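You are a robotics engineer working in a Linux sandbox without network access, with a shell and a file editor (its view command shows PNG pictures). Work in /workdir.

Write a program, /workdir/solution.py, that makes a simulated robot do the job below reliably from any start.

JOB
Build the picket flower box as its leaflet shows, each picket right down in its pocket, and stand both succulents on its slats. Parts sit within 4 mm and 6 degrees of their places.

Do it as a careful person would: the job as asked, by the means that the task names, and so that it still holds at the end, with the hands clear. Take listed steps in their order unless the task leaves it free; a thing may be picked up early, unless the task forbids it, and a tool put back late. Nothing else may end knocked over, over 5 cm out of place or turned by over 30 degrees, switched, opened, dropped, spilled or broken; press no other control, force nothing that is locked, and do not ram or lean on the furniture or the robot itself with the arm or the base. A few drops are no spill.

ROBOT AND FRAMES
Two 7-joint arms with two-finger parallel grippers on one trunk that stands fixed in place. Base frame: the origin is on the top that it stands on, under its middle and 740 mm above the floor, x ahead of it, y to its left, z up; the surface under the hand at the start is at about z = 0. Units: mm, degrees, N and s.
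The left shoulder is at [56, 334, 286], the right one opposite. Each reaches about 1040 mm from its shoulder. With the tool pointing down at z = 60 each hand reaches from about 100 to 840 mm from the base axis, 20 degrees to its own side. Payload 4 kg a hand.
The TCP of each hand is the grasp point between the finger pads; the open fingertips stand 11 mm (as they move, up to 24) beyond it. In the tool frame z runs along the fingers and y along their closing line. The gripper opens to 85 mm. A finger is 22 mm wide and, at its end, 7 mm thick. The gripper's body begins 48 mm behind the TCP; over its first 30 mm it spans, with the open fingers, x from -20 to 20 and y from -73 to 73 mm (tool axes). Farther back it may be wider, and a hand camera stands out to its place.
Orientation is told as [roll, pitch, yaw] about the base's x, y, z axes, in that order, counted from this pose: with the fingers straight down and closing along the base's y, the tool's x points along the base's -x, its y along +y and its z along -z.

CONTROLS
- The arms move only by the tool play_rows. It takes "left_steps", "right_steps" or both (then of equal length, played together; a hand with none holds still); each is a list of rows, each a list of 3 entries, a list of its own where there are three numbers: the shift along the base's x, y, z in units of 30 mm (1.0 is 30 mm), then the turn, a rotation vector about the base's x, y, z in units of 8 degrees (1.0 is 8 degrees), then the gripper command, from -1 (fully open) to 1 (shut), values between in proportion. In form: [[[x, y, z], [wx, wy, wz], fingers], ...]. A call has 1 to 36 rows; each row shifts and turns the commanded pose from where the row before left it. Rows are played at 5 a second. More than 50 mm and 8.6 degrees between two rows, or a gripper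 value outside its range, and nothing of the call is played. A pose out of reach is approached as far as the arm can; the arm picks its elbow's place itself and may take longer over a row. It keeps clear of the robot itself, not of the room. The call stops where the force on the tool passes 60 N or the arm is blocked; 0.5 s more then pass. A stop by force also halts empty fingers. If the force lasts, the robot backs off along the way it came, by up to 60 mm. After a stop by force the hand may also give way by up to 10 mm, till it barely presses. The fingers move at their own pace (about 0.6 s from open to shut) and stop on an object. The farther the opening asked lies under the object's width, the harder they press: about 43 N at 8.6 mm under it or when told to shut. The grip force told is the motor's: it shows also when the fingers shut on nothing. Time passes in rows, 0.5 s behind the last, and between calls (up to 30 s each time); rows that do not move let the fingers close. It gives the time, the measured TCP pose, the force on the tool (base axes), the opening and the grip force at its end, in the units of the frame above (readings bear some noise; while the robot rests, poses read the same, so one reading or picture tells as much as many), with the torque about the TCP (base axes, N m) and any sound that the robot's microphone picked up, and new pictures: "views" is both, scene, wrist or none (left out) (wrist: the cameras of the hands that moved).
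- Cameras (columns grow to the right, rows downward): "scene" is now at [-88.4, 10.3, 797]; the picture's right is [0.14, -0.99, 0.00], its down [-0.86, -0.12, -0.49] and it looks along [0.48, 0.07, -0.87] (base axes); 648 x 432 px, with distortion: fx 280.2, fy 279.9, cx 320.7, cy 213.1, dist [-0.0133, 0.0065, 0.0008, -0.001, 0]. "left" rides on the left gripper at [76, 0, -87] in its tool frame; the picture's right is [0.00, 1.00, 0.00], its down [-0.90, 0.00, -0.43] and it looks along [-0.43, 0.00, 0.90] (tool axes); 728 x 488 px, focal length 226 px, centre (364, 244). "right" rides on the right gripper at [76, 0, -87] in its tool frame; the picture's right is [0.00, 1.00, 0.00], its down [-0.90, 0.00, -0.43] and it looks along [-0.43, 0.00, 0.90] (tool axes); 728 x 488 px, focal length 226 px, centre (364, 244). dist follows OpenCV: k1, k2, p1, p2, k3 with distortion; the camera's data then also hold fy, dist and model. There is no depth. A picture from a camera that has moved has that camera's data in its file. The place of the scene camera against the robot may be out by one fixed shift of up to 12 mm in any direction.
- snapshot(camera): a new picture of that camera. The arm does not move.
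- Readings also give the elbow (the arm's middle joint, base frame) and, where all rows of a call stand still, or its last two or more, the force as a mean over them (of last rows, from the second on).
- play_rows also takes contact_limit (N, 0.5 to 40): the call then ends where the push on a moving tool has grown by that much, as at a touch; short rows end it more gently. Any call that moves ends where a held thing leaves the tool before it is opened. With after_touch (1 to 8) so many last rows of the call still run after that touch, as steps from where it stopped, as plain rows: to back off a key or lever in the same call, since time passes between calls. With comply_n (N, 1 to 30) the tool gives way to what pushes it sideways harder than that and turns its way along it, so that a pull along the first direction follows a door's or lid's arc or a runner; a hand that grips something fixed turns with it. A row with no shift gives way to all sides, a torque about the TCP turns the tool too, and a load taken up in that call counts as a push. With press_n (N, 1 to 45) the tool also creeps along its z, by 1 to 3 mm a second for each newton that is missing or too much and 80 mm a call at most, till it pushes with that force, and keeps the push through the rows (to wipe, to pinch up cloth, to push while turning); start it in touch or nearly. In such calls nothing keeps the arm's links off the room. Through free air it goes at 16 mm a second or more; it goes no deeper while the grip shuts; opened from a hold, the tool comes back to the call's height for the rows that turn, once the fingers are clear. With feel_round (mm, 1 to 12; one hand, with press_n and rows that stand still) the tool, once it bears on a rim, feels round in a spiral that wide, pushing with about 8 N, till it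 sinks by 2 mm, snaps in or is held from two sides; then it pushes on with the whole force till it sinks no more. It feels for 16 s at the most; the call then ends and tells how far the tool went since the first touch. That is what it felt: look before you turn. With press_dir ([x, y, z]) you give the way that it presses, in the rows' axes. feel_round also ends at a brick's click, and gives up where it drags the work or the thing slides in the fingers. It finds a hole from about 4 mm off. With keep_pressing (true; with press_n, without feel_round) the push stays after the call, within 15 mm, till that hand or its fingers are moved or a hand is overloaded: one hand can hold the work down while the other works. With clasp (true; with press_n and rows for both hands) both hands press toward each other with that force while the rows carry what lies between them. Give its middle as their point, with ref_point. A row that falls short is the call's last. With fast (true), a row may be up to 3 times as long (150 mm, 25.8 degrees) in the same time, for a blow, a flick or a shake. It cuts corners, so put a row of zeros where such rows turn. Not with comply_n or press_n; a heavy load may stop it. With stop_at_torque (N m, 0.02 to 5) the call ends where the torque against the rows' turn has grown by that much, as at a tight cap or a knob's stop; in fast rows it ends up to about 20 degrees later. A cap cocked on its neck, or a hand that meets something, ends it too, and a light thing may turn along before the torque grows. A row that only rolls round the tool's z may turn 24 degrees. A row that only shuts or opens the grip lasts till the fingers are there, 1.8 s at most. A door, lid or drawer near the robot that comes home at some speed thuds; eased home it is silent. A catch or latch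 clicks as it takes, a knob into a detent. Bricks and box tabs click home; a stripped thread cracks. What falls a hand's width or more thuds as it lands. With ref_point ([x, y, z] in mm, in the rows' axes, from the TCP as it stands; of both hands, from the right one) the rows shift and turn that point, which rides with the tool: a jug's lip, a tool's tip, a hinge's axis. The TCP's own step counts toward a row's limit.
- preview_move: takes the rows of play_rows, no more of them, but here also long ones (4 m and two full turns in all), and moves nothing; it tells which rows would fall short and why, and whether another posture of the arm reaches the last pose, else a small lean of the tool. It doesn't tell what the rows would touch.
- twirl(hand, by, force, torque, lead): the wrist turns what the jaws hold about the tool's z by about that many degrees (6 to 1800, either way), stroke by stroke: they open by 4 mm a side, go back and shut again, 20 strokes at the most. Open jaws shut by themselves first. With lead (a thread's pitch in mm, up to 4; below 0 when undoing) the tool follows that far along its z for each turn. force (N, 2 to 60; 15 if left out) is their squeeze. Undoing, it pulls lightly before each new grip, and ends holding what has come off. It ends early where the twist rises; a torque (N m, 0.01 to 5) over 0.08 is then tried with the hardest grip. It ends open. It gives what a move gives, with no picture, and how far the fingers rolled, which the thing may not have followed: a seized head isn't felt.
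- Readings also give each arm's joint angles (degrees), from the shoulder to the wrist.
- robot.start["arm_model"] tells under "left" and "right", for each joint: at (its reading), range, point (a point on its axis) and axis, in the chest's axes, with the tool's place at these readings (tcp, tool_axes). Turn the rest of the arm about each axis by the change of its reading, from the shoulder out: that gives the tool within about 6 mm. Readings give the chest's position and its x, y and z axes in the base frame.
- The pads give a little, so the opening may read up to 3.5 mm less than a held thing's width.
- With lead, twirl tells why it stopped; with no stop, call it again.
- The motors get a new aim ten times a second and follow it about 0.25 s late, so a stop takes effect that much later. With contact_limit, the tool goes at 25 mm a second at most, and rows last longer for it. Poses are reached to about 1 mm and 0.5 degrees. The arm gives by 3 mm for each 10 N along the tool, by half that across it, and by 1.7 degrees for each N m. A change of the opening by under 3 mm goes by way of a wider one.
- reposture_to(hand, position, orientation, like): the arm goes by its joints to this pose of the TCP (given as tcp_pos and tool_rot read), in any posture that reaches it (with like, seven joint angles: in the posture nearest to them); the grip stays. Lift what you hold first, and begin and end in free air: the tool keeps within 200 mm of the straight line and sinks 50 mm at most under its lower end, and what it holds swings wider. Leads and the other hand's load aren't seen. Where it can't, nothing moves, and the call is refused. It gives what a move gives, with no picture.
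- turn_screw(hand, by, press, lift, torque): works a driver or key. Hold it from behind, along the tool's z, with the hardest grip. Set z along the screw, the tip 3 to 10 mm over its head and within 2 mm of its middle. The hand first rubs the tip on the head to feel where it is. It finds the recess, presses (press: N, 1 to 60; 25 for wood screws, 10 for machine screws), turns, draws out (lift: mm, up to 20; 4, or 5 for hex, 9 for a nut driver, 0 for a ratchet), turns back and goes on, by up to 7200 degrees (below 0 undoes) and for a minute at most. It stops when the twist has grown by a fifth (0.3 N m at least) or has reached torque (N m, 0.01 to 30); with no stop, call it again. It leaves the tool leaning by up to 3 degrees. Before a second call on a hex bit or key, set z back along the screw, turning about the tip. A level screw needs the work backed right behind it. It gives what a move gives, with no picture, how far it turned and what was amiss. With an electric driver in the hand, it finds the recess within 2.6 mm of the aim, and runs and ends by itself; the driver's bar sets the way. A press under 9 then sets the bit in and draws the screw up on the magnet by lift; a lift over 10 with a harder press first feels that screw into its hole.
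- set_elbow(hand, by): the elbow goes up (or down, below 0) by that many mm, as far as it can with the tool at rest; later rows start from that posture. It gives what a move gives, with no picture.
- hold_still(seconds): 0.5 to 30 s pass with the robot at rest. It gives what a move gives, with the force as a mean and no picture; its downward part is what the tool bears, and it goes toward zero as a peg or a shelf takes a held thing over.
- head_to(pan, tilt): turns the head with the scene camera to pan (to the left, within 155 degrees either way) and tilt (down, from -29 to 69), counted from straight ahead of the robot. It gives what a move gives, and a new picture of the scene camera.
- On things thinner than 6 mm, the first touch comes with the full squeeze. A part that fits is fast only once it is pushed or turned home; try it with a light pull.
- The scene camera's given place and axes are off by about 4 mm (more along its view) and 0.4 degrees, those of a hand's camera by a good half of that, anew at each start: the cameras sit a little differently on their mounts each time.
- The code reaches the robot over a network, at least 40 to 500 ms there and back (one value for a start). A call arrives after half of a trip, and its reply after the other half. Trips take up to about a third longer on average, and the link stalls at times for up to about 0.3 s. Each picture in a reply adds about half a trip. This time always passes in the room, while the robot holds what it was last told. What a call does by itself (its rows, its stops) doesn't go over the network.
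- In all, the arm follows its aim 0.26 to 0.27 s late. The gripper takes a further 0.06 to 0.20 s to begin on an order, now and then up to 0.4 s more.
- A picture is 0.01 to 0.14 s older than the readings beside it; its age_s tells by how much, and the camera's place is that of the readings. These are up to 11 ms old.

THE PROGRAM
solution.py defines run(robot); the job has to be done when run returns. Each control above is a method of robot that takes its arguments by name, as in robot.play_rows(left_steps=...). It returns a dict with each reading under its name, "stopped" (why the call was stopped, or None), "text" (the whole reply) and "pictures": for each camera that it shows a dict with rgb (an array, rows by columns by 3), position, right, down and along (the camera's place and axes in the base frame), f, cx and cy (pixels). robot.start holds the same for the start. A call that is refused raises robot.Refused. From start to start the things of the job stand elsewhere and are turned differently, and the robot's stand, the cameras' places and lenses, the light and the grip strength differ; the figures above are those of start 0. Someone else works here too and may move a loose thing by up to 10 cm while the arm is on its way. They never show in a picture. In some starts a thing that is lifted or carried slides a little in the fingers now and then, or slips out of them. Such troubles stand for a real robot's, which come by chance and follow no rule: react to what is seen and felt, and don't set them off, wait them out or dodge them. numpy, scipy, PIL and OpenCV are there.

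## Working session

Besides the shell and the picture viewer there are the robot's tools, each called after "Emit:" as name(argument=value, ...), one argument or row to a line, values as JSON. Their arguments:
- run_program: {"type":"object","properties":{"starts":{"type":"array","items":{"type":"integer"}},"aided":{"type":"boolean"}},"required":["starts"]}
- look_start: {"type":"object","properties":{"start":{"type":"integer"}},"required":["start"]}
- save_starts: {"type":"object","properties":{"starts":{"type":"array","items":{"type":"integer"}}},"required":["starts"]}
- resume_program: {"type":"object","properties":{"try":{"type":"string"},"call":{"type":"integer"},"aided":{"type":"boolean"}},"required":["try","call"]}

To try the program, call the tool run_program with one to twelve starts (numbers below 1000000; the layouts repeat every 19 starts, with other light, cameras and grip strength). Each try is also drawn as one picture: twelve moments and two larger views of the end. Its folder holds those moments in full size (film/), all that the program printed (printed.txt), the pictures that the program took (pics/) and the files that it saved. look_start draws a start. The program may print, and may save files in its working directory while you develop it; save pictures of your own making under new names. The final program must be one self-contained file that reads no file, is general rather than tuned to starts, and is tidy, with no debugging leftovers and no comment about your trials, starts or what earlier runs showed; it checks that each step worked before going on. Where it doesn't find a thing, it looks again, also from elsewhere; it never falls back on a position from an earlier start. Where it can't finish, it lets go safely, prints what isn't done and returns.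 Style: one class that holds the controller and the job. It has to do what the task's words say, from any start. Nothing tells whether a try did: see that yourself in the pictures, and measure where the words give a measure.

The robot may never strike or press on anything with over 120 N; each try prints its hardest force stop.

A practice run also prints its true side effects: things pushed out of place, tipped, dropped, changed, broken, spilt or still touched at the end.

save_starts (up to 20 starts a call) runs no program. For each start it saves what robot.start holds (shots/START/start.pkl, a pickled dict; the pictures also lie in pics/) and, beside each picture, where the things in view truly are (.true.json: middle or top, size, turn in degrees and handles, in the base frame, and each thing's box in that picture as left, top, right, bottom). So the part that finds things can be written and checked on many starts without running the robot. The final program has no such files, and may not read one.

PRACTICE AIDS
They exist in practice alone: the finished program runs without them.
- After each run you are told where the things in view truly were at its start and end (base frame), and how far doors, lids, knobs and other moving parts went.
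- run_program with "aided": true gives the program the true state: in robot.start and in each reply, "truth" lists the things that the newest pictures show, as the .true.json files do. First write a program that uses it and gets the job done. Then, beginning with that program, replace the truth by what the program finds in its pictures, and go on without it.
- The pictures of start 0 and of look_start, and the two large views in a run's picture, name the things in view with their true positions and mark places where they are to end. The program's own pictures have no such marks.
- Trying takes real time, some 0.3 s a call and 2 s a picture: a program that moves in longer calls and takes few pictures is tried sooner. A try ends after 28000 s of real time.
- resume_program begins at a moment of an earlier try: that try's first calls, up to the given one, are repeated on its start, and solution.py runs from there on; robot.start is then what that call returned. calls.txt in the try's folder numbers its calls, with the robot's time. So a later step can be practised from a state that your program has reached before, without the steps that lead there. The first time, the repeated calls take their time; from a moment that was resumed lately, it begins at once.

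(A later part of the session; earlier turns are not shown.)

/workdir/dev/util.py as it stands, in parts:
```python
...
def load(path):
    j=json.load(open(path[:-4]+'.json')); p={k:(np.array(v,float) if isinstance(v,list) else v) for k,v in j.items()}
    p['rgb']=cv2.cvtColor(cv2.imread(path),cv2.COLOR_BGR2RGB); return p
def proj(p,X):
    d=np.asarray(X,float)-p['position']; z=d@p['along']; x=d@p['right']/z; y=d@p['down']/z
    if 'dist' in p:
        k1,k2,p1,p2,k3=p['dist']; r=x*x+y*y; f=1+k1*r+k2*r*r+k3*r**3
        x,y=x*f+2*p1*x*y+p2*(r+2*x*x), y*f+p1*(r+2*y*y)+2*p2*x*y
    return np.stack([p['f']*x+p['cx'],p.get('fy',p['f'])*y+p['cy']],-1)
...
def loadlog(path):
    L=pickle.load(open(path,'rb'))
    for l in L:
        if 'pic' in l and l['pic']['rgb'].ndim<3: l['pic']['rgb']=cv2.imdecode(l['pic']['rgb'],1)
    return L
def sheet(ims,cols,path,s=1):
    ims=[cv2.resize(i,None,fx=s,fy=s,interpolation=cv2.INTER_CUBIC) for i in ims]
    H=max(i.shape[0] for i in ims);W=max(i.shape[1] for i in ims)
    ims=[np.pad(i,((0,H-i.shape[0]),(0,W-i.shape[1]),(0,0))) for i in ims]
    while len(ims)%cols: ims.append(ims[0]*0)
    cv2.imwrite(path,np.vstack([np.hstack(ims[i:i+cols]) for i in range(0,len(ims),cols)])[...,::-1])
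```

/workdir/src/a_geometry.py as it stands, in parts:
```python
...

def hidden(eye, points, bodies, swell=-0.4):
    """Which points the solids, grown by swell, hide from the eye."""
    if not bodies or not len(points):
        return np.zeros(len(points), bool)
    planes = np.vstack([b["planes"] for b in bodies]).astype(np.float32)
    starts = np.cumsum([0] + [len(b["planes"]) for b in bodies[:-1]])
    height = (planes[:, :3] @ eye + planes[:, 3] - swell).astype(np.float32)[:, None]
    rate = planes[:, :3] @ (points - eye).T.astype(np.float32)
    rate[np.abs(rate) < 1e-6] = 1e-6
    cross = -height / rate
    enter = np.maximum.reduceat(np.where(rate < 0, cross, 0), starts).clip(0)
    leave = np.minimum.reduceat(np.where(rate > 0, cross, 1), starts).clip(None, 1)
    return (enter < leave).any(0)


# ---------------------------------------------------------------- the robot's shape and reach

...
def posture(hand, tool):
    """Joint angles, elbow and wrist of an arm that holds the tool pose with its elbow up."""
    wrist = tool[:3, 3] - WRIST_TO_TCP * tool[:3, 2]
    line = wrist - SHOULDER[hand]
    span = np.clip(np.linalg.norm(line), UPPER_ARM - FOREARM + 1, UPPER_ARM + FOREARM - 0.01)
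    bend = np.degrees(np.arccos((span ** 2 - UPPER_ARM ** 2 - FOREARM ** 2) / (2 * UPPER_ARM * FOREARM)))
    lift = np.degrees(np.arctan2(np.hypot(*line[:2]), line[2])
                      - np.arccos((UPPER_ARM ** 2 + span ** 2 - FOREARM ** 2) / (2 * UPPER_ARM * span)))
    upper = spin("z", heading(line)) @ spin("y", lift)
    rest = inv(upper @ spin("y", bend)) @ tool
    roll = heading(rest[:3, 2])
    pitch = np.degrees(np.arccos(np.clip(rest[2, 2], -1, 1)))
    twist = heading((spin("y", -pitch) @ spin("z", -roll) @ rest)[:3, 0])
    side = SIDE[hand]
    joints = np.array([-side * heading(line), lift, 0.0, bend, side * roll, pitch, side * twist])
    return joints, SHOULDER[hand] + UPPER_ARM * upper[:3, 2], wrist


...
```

```bash
cd /workdir; sed -i 's/twist = heading((spin("y", -pitch) @ spin("z", -roll) @ rest)\[:3, 0\])/twist = heading(-(spin("y", -pitch) @ spin("z", -roll) @ rest)[:3, 0])/' src/a_geometry.py; python /tmp/t.py; python - <<'E'
import json
j=json.load(open('/workdir/shots/7/pics/000_scene.true.json'))
print(json.dumps(j)[:3500])
E
ls shots/7 shots/7/pics
```

```text
right [ 49.9  20.2   0.  115.   -0.   45.  -49.9] [ 153.4 -219.   681. ] [ 82.7  23.9  44.  116.1 -22.   48.5 -26.3] [88.5, -161.1, 668.2]
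left [  7.3  28.7   0.  138.   -0.9  13.3  -6.4] [260.4 304.4 655.1] [ 13.1  28.6   7.9 138.2 -16.7  14.   10.1] [256.6, 290.4, 654.7]
left [  58.4   32.1    0.   103.2    0.    44.7 -148.4] [177.3 139.5 642.4] [  65.4   32.1   10.5  103.5   -7.9   45.1 -141. ] [158.5, 130.6, 643.8]
right [  10.4   20.1    0.    97.8    0.1   62.1 -100.8] [ 202.4 -303.8  681.1] [ 153.8  -25.8  131.9   99.1   21.1   64.6 -118.7] [226.5, -395.0, 668.3]
right [  34.2   17.4    0.   105.2   -0.2   57.3 -124.2] [ 164.4 -259.1  687.4] [ 164.9  -31.   111.7  106.7   31.8   64.5 -155.1] [269.4, -372.0, 649.9]
left [  25.9   19.2    0.   105.2   -0.2   55.7 -115.9] [184.2 269.7 683.5] [  35.8   19.2   13.3  105.5   -5.4   56.  -110.3] [177.8, 254.4, 681.9]
left [  59.7   15.2    0.   108.6   -0.1   56.3 -149.6] [115.6 234.8 692.1] [  59.6   15.2    0.1  108.6   -0.1   56.3 -149.4] [119.6, 237.3, 692.4]
left [  43.5    4.7    0.   131.    -0.2   44.3 -133.5] [ 85.1 306.2 705.4] [  42.9    4.7   -0.3  131.    -0.1   44.3 -133.2] [87.9, 309.6, 705.7]
right [ 38.7   7.9   0.  124.4  -0.2  47.8 -38.7] [ 105.2 -293.7  702.8] [152.3 -29.1  93.3 126.1  34.9  57.6 -79.3] [241.2, -412.1, 658.0]
right [-15.   -7.2   0.  114.5  -0.4  72.8  15.2] [   9.2 -316.4  703.5] [-18.4  -7.2  -2.7 114.4  -0.8  72.8  16. ] [4.4, -317.1, 703.6]
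right [ -1.    4.6   0.  143.6   0.4  32.2  90.5] [  93.5 -330.6  705.5] [ 17.6   4.2  20.3 144.1  -2.3  32.3  94.4] [94.1, -326.7, 703.5]
left [ -5.8  27.5   0.  132.4 -61.4  36.5  74.1] [ 0.5 -1.1  0.1] [-0.  0.  0.]
left [  24.8   60.6    0.   172.9  176.9  101.9 -135.2] [-0.2 -0.6 -0.1] [-0.  0. -0.]
left [ -0.6  33.7   0.  114.9 -32.8  52.7 -34.4] [ 0.3 -1.2  0.1] [-0.  0.  0.]
right [ 44.   35.8   0.  111.   29.6  57.2 -78.2] [-1.1  0.8 -0.1] [ 0. -0. -0.]
right [ 64.   37.7   0.  146.2  98.6  48.9 126.8] [-1.   0.2  0.1] [-0. -0. -0.]
right [33.6 40.3  0.  99.  13.8 68.5 18.1] [-0.9  1.1 -0. ] [-0. -0. -0.]
{"time_s": 0.0, "things": [{"name": "pot slat", "centre": [330.0, 295.0, 19.0], "size": [175.0, 28.0, 14.0], "yaw": 0.0, "tilt": 0, "foot_top_z": [12.0, 26.0], "box": [222, 212, 238, 259]}, {"name": "potted succulent", "centre": [241.0, -341.0, 48.0], "size": [57.0, 57.0, 71.0], "yaw": -129.0, "tilt": 0, "foot_top_z": [12.0, 83.0], "box": [412, 238, 433, 259]}, {"name": "pot slat", "centre": [330.0, 235.0, 19.0], "size": [175.0, 28.0, 14.0], "yaw": 0.0, "tilt": 0, "foot_top_z": [12.0, 26.0], "box": [240, 211, 254, 259]}, {"name": "potted succulent", "centre": [431.0, -468.0, 26.0], "size": [57.0, 57.0, 71.0], "yaw": -162.0, "tilt": 79, "foot_top_z": [-19.0, 72.0], "box": [429, 194, 451, 210]}, {"name": "tall green picket", "centre": [476.0, 155.0, 97.0], "size": [50.0, 12.0, 170.0], "yaw": -90.0, "tilt": 0, "foot_top_z": [12.0, 182.0], "box": [259, 169, 280, 198]}, {"name": "tall green picket", "centre": [476.0, -255.0, 97.0], "size": [50.0, 12.0, 170.0], "yaw": -90.0, "tilt": 0, "foot_top_z": [12.0, 182.0], "box": [375, 166, 398, 194]}, {"name": "bare pine picket", "centre": [418.0, 155.0, 83.0], "size": [50.0, 12.0, 142.0], "yaw": -90.0, "tilt": 0, "foot_top_z":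 [12.0, 154.0], "box": [259, 189, 279, 211]}, {"name": "bare pine picket", "centre": [418.0, -255.0, 83.0], "size": [50.0, 12.0, 142.0], "yaw": -90.0, "tilt": 0, "foot_top_z": [12.0, 154.0], "box": [378, 185, 398, 207]}, {"name": "bare pine picket", "centre": [302.0, 155.0, 83.0], "size": [50.0, 12.0, 142.0], "yaw": -90.0, "tilt": 0, "foot_top_z": [12.0, 154.0], "box": [256, 220, 277, 240]}, {"name": "bare pine picket", "centre": [360.0, -255.0, 83.0], "size": [50.0, 12.0, 142.0], "yaw": -90.0, "tilt": 0, "foot_top_z": [12.0, 154.0], "box": [380, 199, 402, 222]}, {"name": "short white picket", "centre": [244.0, 155.0, 70.0], "size": [50.0, 12.0, 116.0], "yaw": -90.0, "tilt": 0, "foot_top_z": [12.0, 128.0], "box": [256, 241, 276, 256]}, {"name": "short white picket", "centre": [360.0, 155.0, 70.0], "size": [50.0, 12.0, 116.0], "yaw": -90.0, "tilt": 0, "foot_top_z": [12.0, 128.0], "box": [259, 208, 278, 225]}, {"name": "short white picket", "centre": [244.0, -255.0, 70.0], "size": [50.0, 12.0, 116.0], "yaw": -90.0, "tilt": 0, "foot_top_z": [12.0, 128.0], "box": [386, 236, 408, 252]}, {"name": "short white picket", "centre": [302.0, -255.0, 70.0], "size": [50.0, 12.0, 116.0], "yaw": -90.0, "tilt": 0, "foot_top_z": [12.0, 128.0], "box": [383, 220, 404, 236]}, {"name": "flower box leaflet", "centre": [643.0, -19.0, 133.0], "size": [420.0, 193.0, 265.0], "yaw": -90.0, "tilt": 0, "foot_top_z": [0.0, 265.0], "box": [255, 102, 378, 186]}, {"name": "flower box frame", "centre": [315.0, -50.0, 43.0], "size": [228.0, 169.0, 62.0], "yaw": -90.0, "tilt": 0, "foot_top_z": [12.0, 74.0], "box": [295, 207, 368, 260]}]}
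shots/7:
pics
start.pkl

shots/7/pics:
000_left.json
000_left.png
000_left.true.json
000_right.json
000_right.png
000_right.true.json
000_scene.json
000_scene.png
000_scene.true.json
```

View /workdir/start0/pics/000_scene.png

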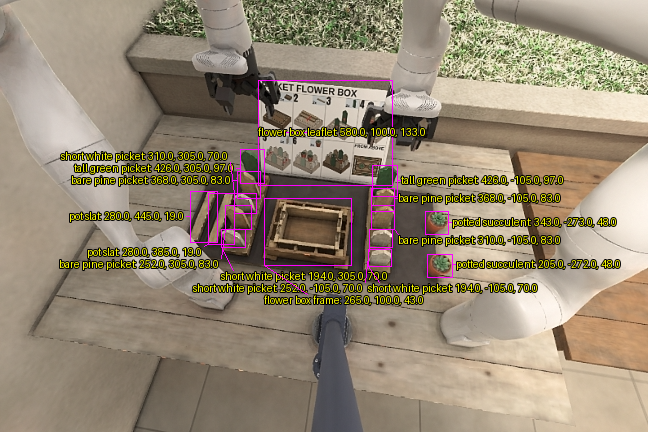

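```bash
cd /workdir; cat > /tmp/t2.py <<'E'
import sys; sys.path[:0]=['dev','src']
from util import *
L=loadlog('runs/005_start5/log.pkl')
print([(i,l['tag'],l['cam'][0]) for i,l in enumerate(L)])
def f(t,k=0): return [x for x in L if x['tag']==t][k]['pic']['rgb']
sheet([f('calib',0),f('rack',1),f('grasped',1),f('hover',2),f('placed',4),f('pot_far',0)],2,'/tmp/a.png',1.1)
ims=[]
for s in range(19):
    p=load(f'shots/{s}/pics/000_scene.png'); ims.append(p['rgb'][120:340,130:530])
sheet(ims,4,'/tmp/b.png',1)
E
python /tmp/t2.py
```

```text
[(0, 'parked', 's'), (1, 'calib', 'r'), (2, 'calib', 'r'), (3, 'calib', 'l'), (4, 'calib', 'l'), (5, 'slat_far', 'l'), (6, 'slat_near', 'l'), (7, 'slat_grasped', 'l'), (8, 'slat_hover', 'l'), (9, 'slat_placed', 'l'), (10, 'slat_far', 'l'), (11, 'slat_near', 'l'), (12, 'slat_grasped', 'l'), (13, 'slat_hover', 'l'), (14, 'slat_placed', 'l'), (15, 'rack', 'l'), (16, 'grasped', 'l'), (17, 'hover', 'l'), (18, 'placed', 'l'), (19, 'rack', 'r'), (20, 'grasped', 'r'), (21, 'hover', 'r'), (22, 'placed', 'r'), (23, 'rack', 'r'), (24, 'grasped', 'r'), (25, 'hover', 'r'), (26, 'placed', 'r'), (27, 'rack', 'r'), (28, 'grasped', 'r'), (29, 'hover', 'r'), (30, 'placed', 'r'), (31, 'rack', 'l'), (32, 'grasped', 'l'), (33, 'hover', 'l'), (34, 'placed', 'l'), (35, 'rack', 'l'), (36, 'grasped', 'l'), (37, 'hover', 'l'), (38, 'placed', 'l'), (39, 'rack', 'l'), (40, 'grasped', 'l'), (41, 'hover', 'l'), (42, 'placed', 'l'), (43, 'rack', 'l'), (44, 'grasped', 'l'), (45, 'hover', 'l'), (46, 'placed', 'l'), (47, 'rack', 'r'), (48, 'grasped', 'r'), (49, 'hover', 'r'), (50, 'placed', 'r'), (51, 'rack', 'r'), (52, 'grasped', 'r'), (53, 'hover', 'r'), (54, 'placed', 'r'), (55, 'pot_far', 'r'), (56, 'pot_near', 'r'), (57, 'pot_grasped', 'r'), (58, 'pot_hover', 'r'),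 (59, 'lost', 's'), (60, 'pot_far', 'r'), (61, 'pot_near', 'r'), (62, 'pot_near', 'r'), (63, 'pot_grasped', 'r'), (64, 'pot_hover', 'r'), (65, 'pot_placed', 'r'), (66, 'end', 's')]
```

View /tmp/a.png

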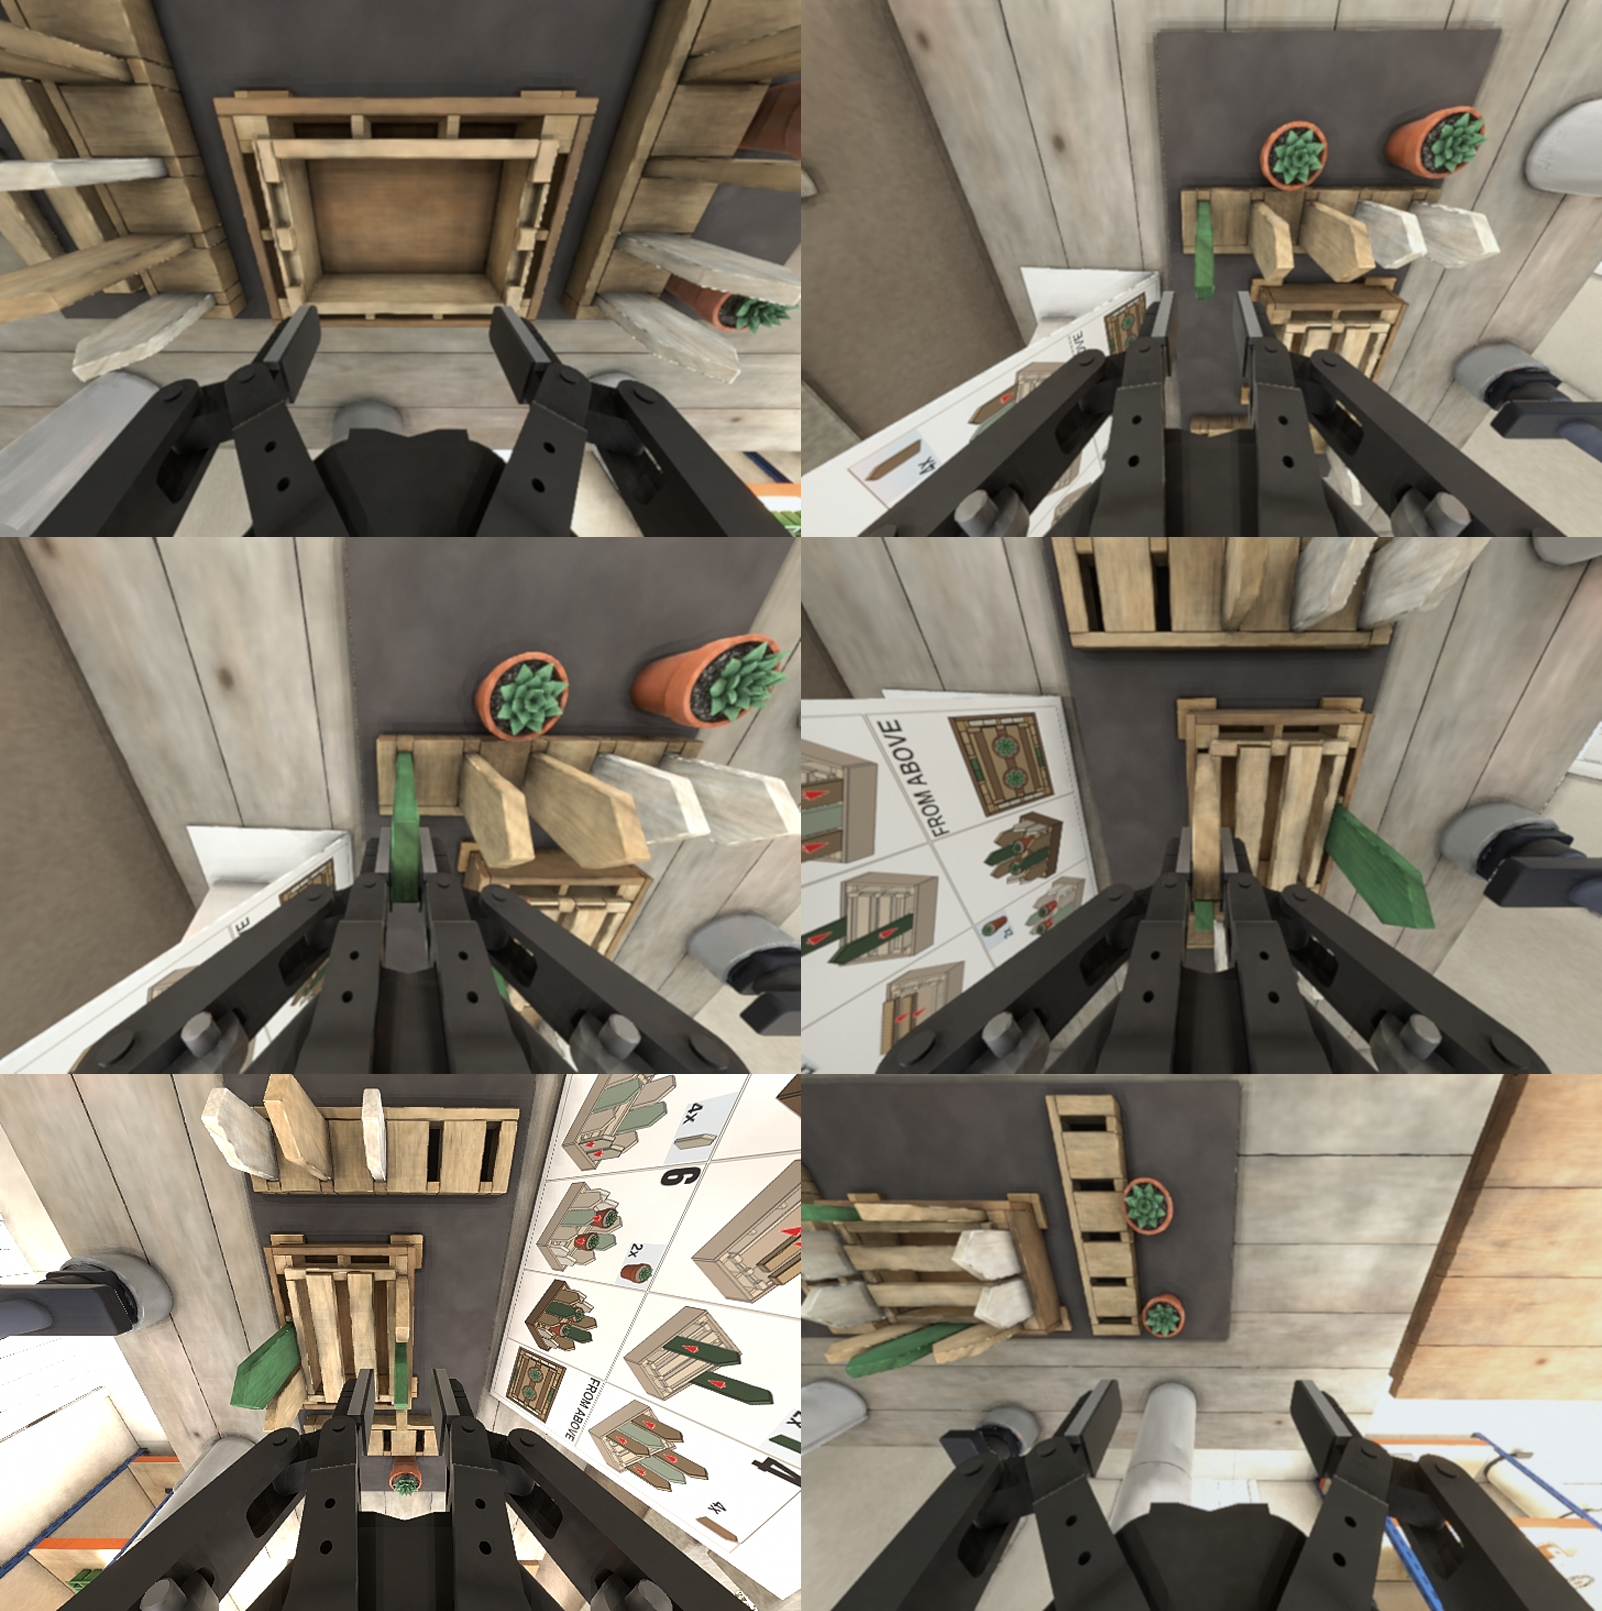

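View /tmp/b.png

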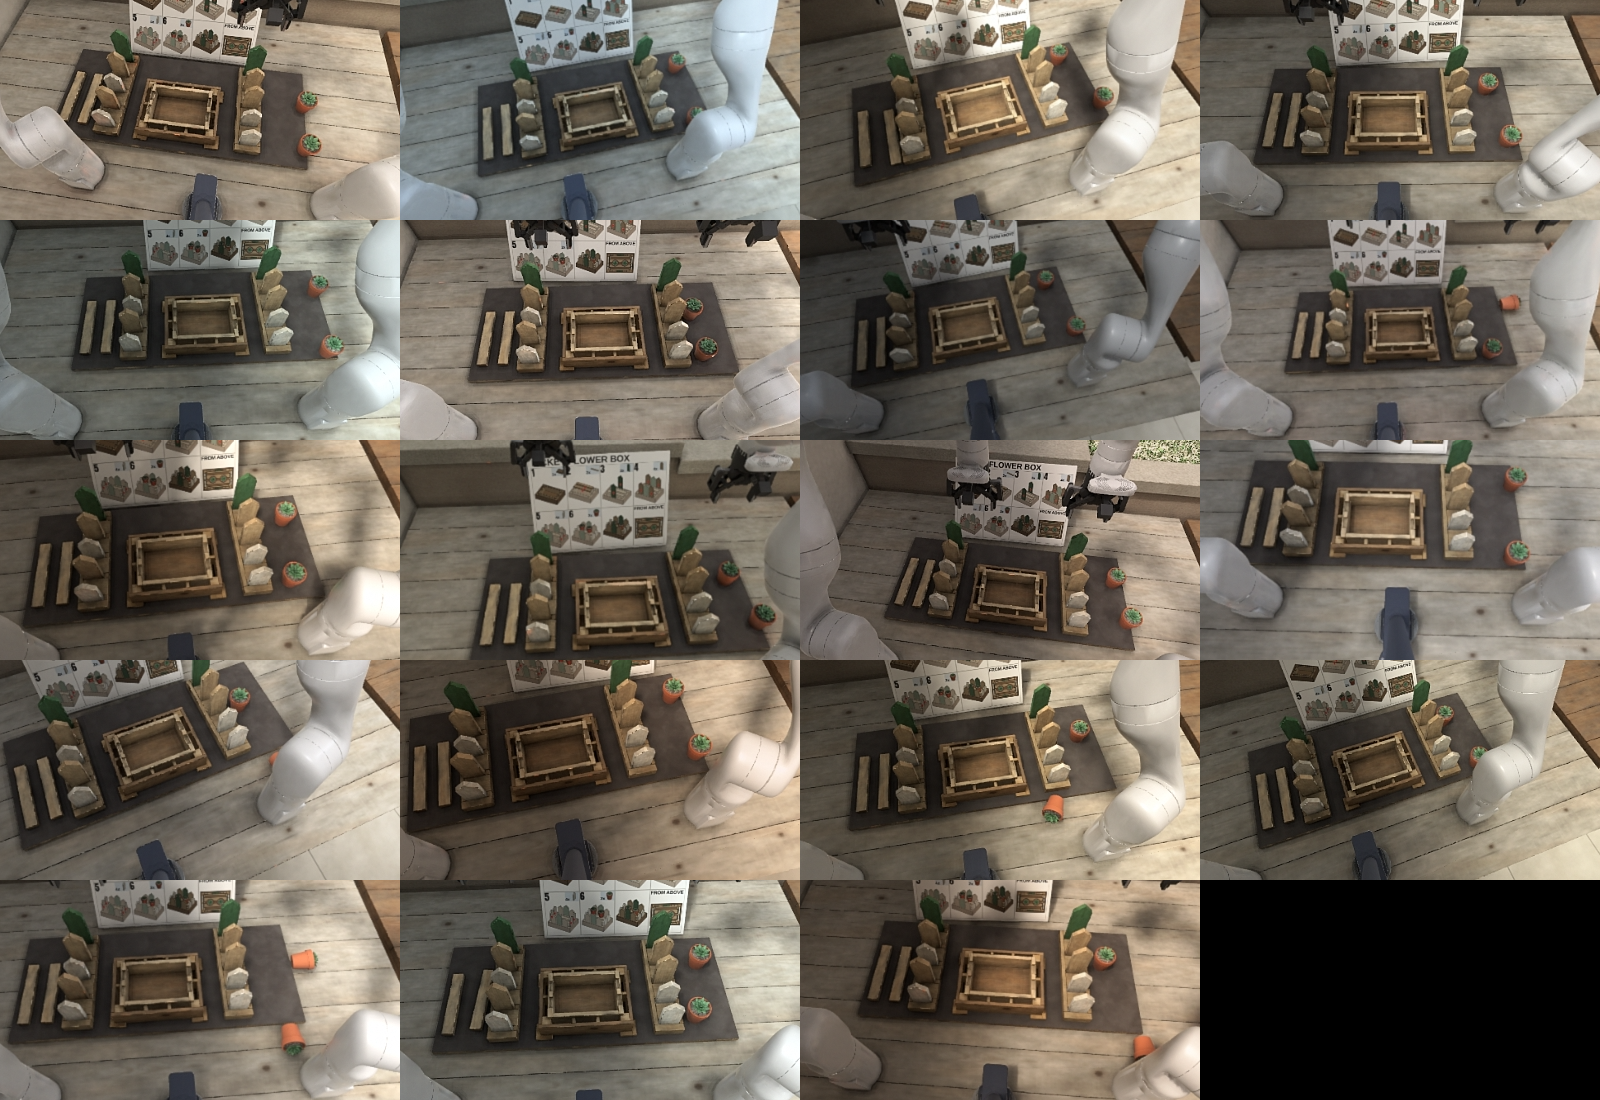

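```bash
cd /workdir; python - <<'E'
import sys; sys.path[:0]=['dev','src']
from util import *
import re
s=open('src/a_geometry.py').read()
i=s.index('def hidden(');j=s.index("# ---------------------------------------------------------------- the robot's shape")
s=s[:i]+'''def first_hit(eye, rays, bodies, swell=0.0):
    """How many times its own length each ray runs until it enters a solid grown by swell."""
    nearest = np.full(len(rays), np.inf, np.float32)
    rays = np.asarray(rays, np.float32).T
    for body in bodies:
        planes = body["planes"].astype(np.float32)
        rate = planes[:, :3] @ rays
        rate[np.abs(rate) < 1e-6] = 1e-6
        cross = (swell - planes[:, :3] @ eye - planes[:, 3]).astype(np.float32)[:, None] / rate
        enter = np.where(rate < 0, cross, 0).max(0)
        leave = np.where(rate > 0, cross, np.inf).min(0)
        nearest = np.where((enter < leave) & (enter < nearest), enter, nearest)
    return nearest


'''+s[j:]
open('src/a_geometry.py','w').write(s)
st=pickle.load(open('shots/3/start.pkl','rb'))
print(st.keys())
for c in('scene','left','right'): print({k:v for k,v in st[c].items() if k!='rgb'})
import collections
for s in range(19):
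    st=pickle.load(open(f'shots/{s}/start.pkl','rb'))
    print(s,[(round(st[c]['f']),st[c]['rgb'].shape[:2],'dist' in st[c]) for c in('scene','left')],st['left_tcp_pos'],st['right_tcp_pos'],st['head pan, tilt'],np.round(st['scene']['position']))
E
```

```text
dict_keys(['stopped', 'text', 'clock', 'left_tcp_pos', 'left_tool_rot', 'left_contact_force', 'left_torque', 'left_finger_gap', 'left_grasp_force', 'left_joint angles', 'left_elbow', 'right_tcp_pos', 'right_tool_rot', 'right_contact_force', 'right_torque', 'right_finger_gap', 'right_grasp_force', 'right_joint angles', 'right_elbow', 'chest position', 'chest axes', 'head pan, tilt', 'pictures', 'arm_model'])Traceback (most recent call last):
  File "<stdin>", line 25, in <module>
KeyError: 'scene'
```

```bash
cd /workdir; python - <<'E'
import sys; sys.path[:0]=['dev','src']
from util import *
st=pickle.load(open('shots/3/start.pkl','rb'))
for c in('scene','left'): print({k:v for k,v in st['pictures'][c].items() if k!='rgb'})
for s in range(19):
    st=pickle.load(open(f'shots/{s}/start.pkl','rb'));P=st['pictures']
    print(s,[(round(P[c]['f']),'dist' in P[c]) for c in('scene','left','right')],st['left_tcp_pos'],st['right_tcp_pos'],st['head pan, tilt'],np.round(P['scene']['position']),np.round(st['left_joint angles'])[[0,1,2,6]],np.round(st['right_joint angles'])[[0,1,2,6]])
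E
```

```text
{'position': array([-87.3,  -1. , 797.3]), 'right': array([-0.0142, -0.9999,  0.    ]), 'down': array([-0.8697,  0.0123, -0.4934]), 'along': array([ 0.4933, -0.007 , -0.8698]), 'f': 288.2, 'cx': 320.7, 'cy': 213.1, 'fy': 287.9, 'dist': array([-0.0133,  0.0065,  0.0008, -0.001 ,  0.    ]), 'model': 'radial', 'age_s': 0.023}
{'position': array([352.9, 164.9, 367.2]), 'right': array([8.e-04, 1.e+00, 5.e-04]), 'down': array([ 0.9028, -0.001 ,  0.4301]), 'along': array([ 4.301e-01,  1.000e-04, -9.028e-01]), 'f': 225.9, 'cx': 364.0, 'cy': 244.0, 'age_s': 0.018}
0 [(280, True), (226, False), (226, False)] [389.2, 244.9, 362.2] [367.3, -80.5, 330.5] [8.2, 60.7] [-88.  10. 797.] [ -44.   36. -103.  123.] [ 25.  13. -18. 137.]
1 [(260, True), (226, False), (226, False)] [459.3, -24.2, 375.7] [526.0, -519.2, 285.8] [-11.5, 60.6] [-89. -14. 797.] [ 36.  33. -13. 134.] [   3.   31.   44. -140.]
2 [(292, True), (226, False), (226, False)] [458.7, 31.0, 375.5] [438.7, -450.6, 351.2] [-15.2, 58.0] [-87. -20. 800.] [ 30.  27. -12. 139.] [  32.   20.   71. -142.]
3 [(288, True), (226, False), (226, False)] [429.6, 163.9, 279.4] [393.1, -238.8, 374.9] [-0.8, 60.4] [-87.  -1. 797.] [ -9.  21. -46. 140.] [128. -28.  80. 132.]
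4 [(292, True), (226, False), (226, False)] [457.9, 41.5, 375.7] [537.1, -387.0, 283.5] [-2.2, 59.9] [-87.  -3. 798.] [ 31.  25.  -9. 141.] [  25.   31.   54. -151.]
5 [(295, True), (226, False), (226, False)] [452.3, 81.8, 274.5] [350.7, -297.3, 372.7] [-1.6, 58.0] [-84.  -2. 800.] [ 16.  25. -25. 138.] [110. -31.  64. 134.]
6 [(254, True), (226, False), (226, False)] [427.3, 169.9, 295.7] [484.9, -245.3, 272.9] [-11.2, 62.3] [-91. -14. 795.] [ -7.  18. -40. 144.] [-30.  34. -68. 139.]
7 [(252, True), (226, False), (226, False)] [458.6, 31.4, 376.0] [505.3, -415.1, 302.5] [-2.1, 58.2] [-84.  -3. 800.] [ 32.  26.  -8. 141.] [  29.   29.   64. -144.]
8 [(318, True), (226, False), (226, False)] [359.7, 110.1, 359.9] [419.4, -188.9, 360.1] [-5.9, 60.1] [-87.  -8. 798.] [ 18.   9. -21. 140.] [-16.  15. -50. 146.]
9 [(315, True), (226, False), (226, False)] [538.4, 73.8, 326.6] [486.6, -388.7, 273.1] [-2.8, 49.7] [-74.  -4. 812.] [ 16.  35. -25. 143.] [  32.   26.   60. -149.]
10 [(265, True), (226, False), (226, False)] [444.5, 117.9, 298.0] [424.0, -178.4, 318.0] [7.6, 51.3] [-77.  11. 810.] [  6.  22. -32. 140.] [-12.  17. -46. 145.]
11 [(315, True), (226, False), (226, False)] [420.3, 186.8, 303.8] [440.8, -131.2, 347.1] [1.5, 67.3] [-97.   2. 789.] [  0.  14. -27. 152.] [  5.  19. -33. 143.]
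12 [(324, True), (226, False), (226, False)] [541.9, 41.3, 318.5] [431.6, -485.1, 358.4] [-23.2, 62.2] [-95. -28. 795.] [ 22.  38. -20. 142.] [  18.   16.   55. -143.]
13 [(329, True), (226, False), (226, False)] [438.6, 137.9, 281.6] [471.1, -271.2, 270.7] [-11.9, 64.7] [-95. -14. 792.] [  4.  20. -31. 143.] [-37.  35. -74. 139.]
14 [(297, True), (226, False), (226, False)] [458.3, 40.0, 360.2] [512.6, -420.8, 265.9] [-9.5, 59.6] [-87. -12. 798.] [ 25.  26. -19. 138.] [  28.   33.   65. -141.]
15 [(273, True), (226, False), (226, False)] [459.0, 20.5, 375.8] [472.0, -510.8, 308.4] [-19.2, 61.6] [-93. -23. 796.] [ 28.  28. -19. 136.] [   4.   22.   42. -142.]
16 [(324, True), (226, False), (226, False)] [421.9, 183.1, 323.7] [499.8, -213.3, 304.2] [-4.6, 60.1] [-87.  -6. 798.] [-21.  20. -60. 140.] [-17.  29. -52. 146.]
17 [(335, True), (226, False), (226, False)] [423.4, 179.2, 358.0] [456.5, -295.1, 307.8] [-2.2, 57.7] [-84.  -3. 801.] [-17.  18. -55. 143.] [-44.  37. -86. 138.]
18 [(313, True), (226, False), (226, False)] [441.5, 128.6, 342.8] [498.9, -335.1, 244.1] [3.9, 61.1] [-88.   5. 796.] [  1.  21. -39. 140.] [-42.  39. -71. 146.]
```

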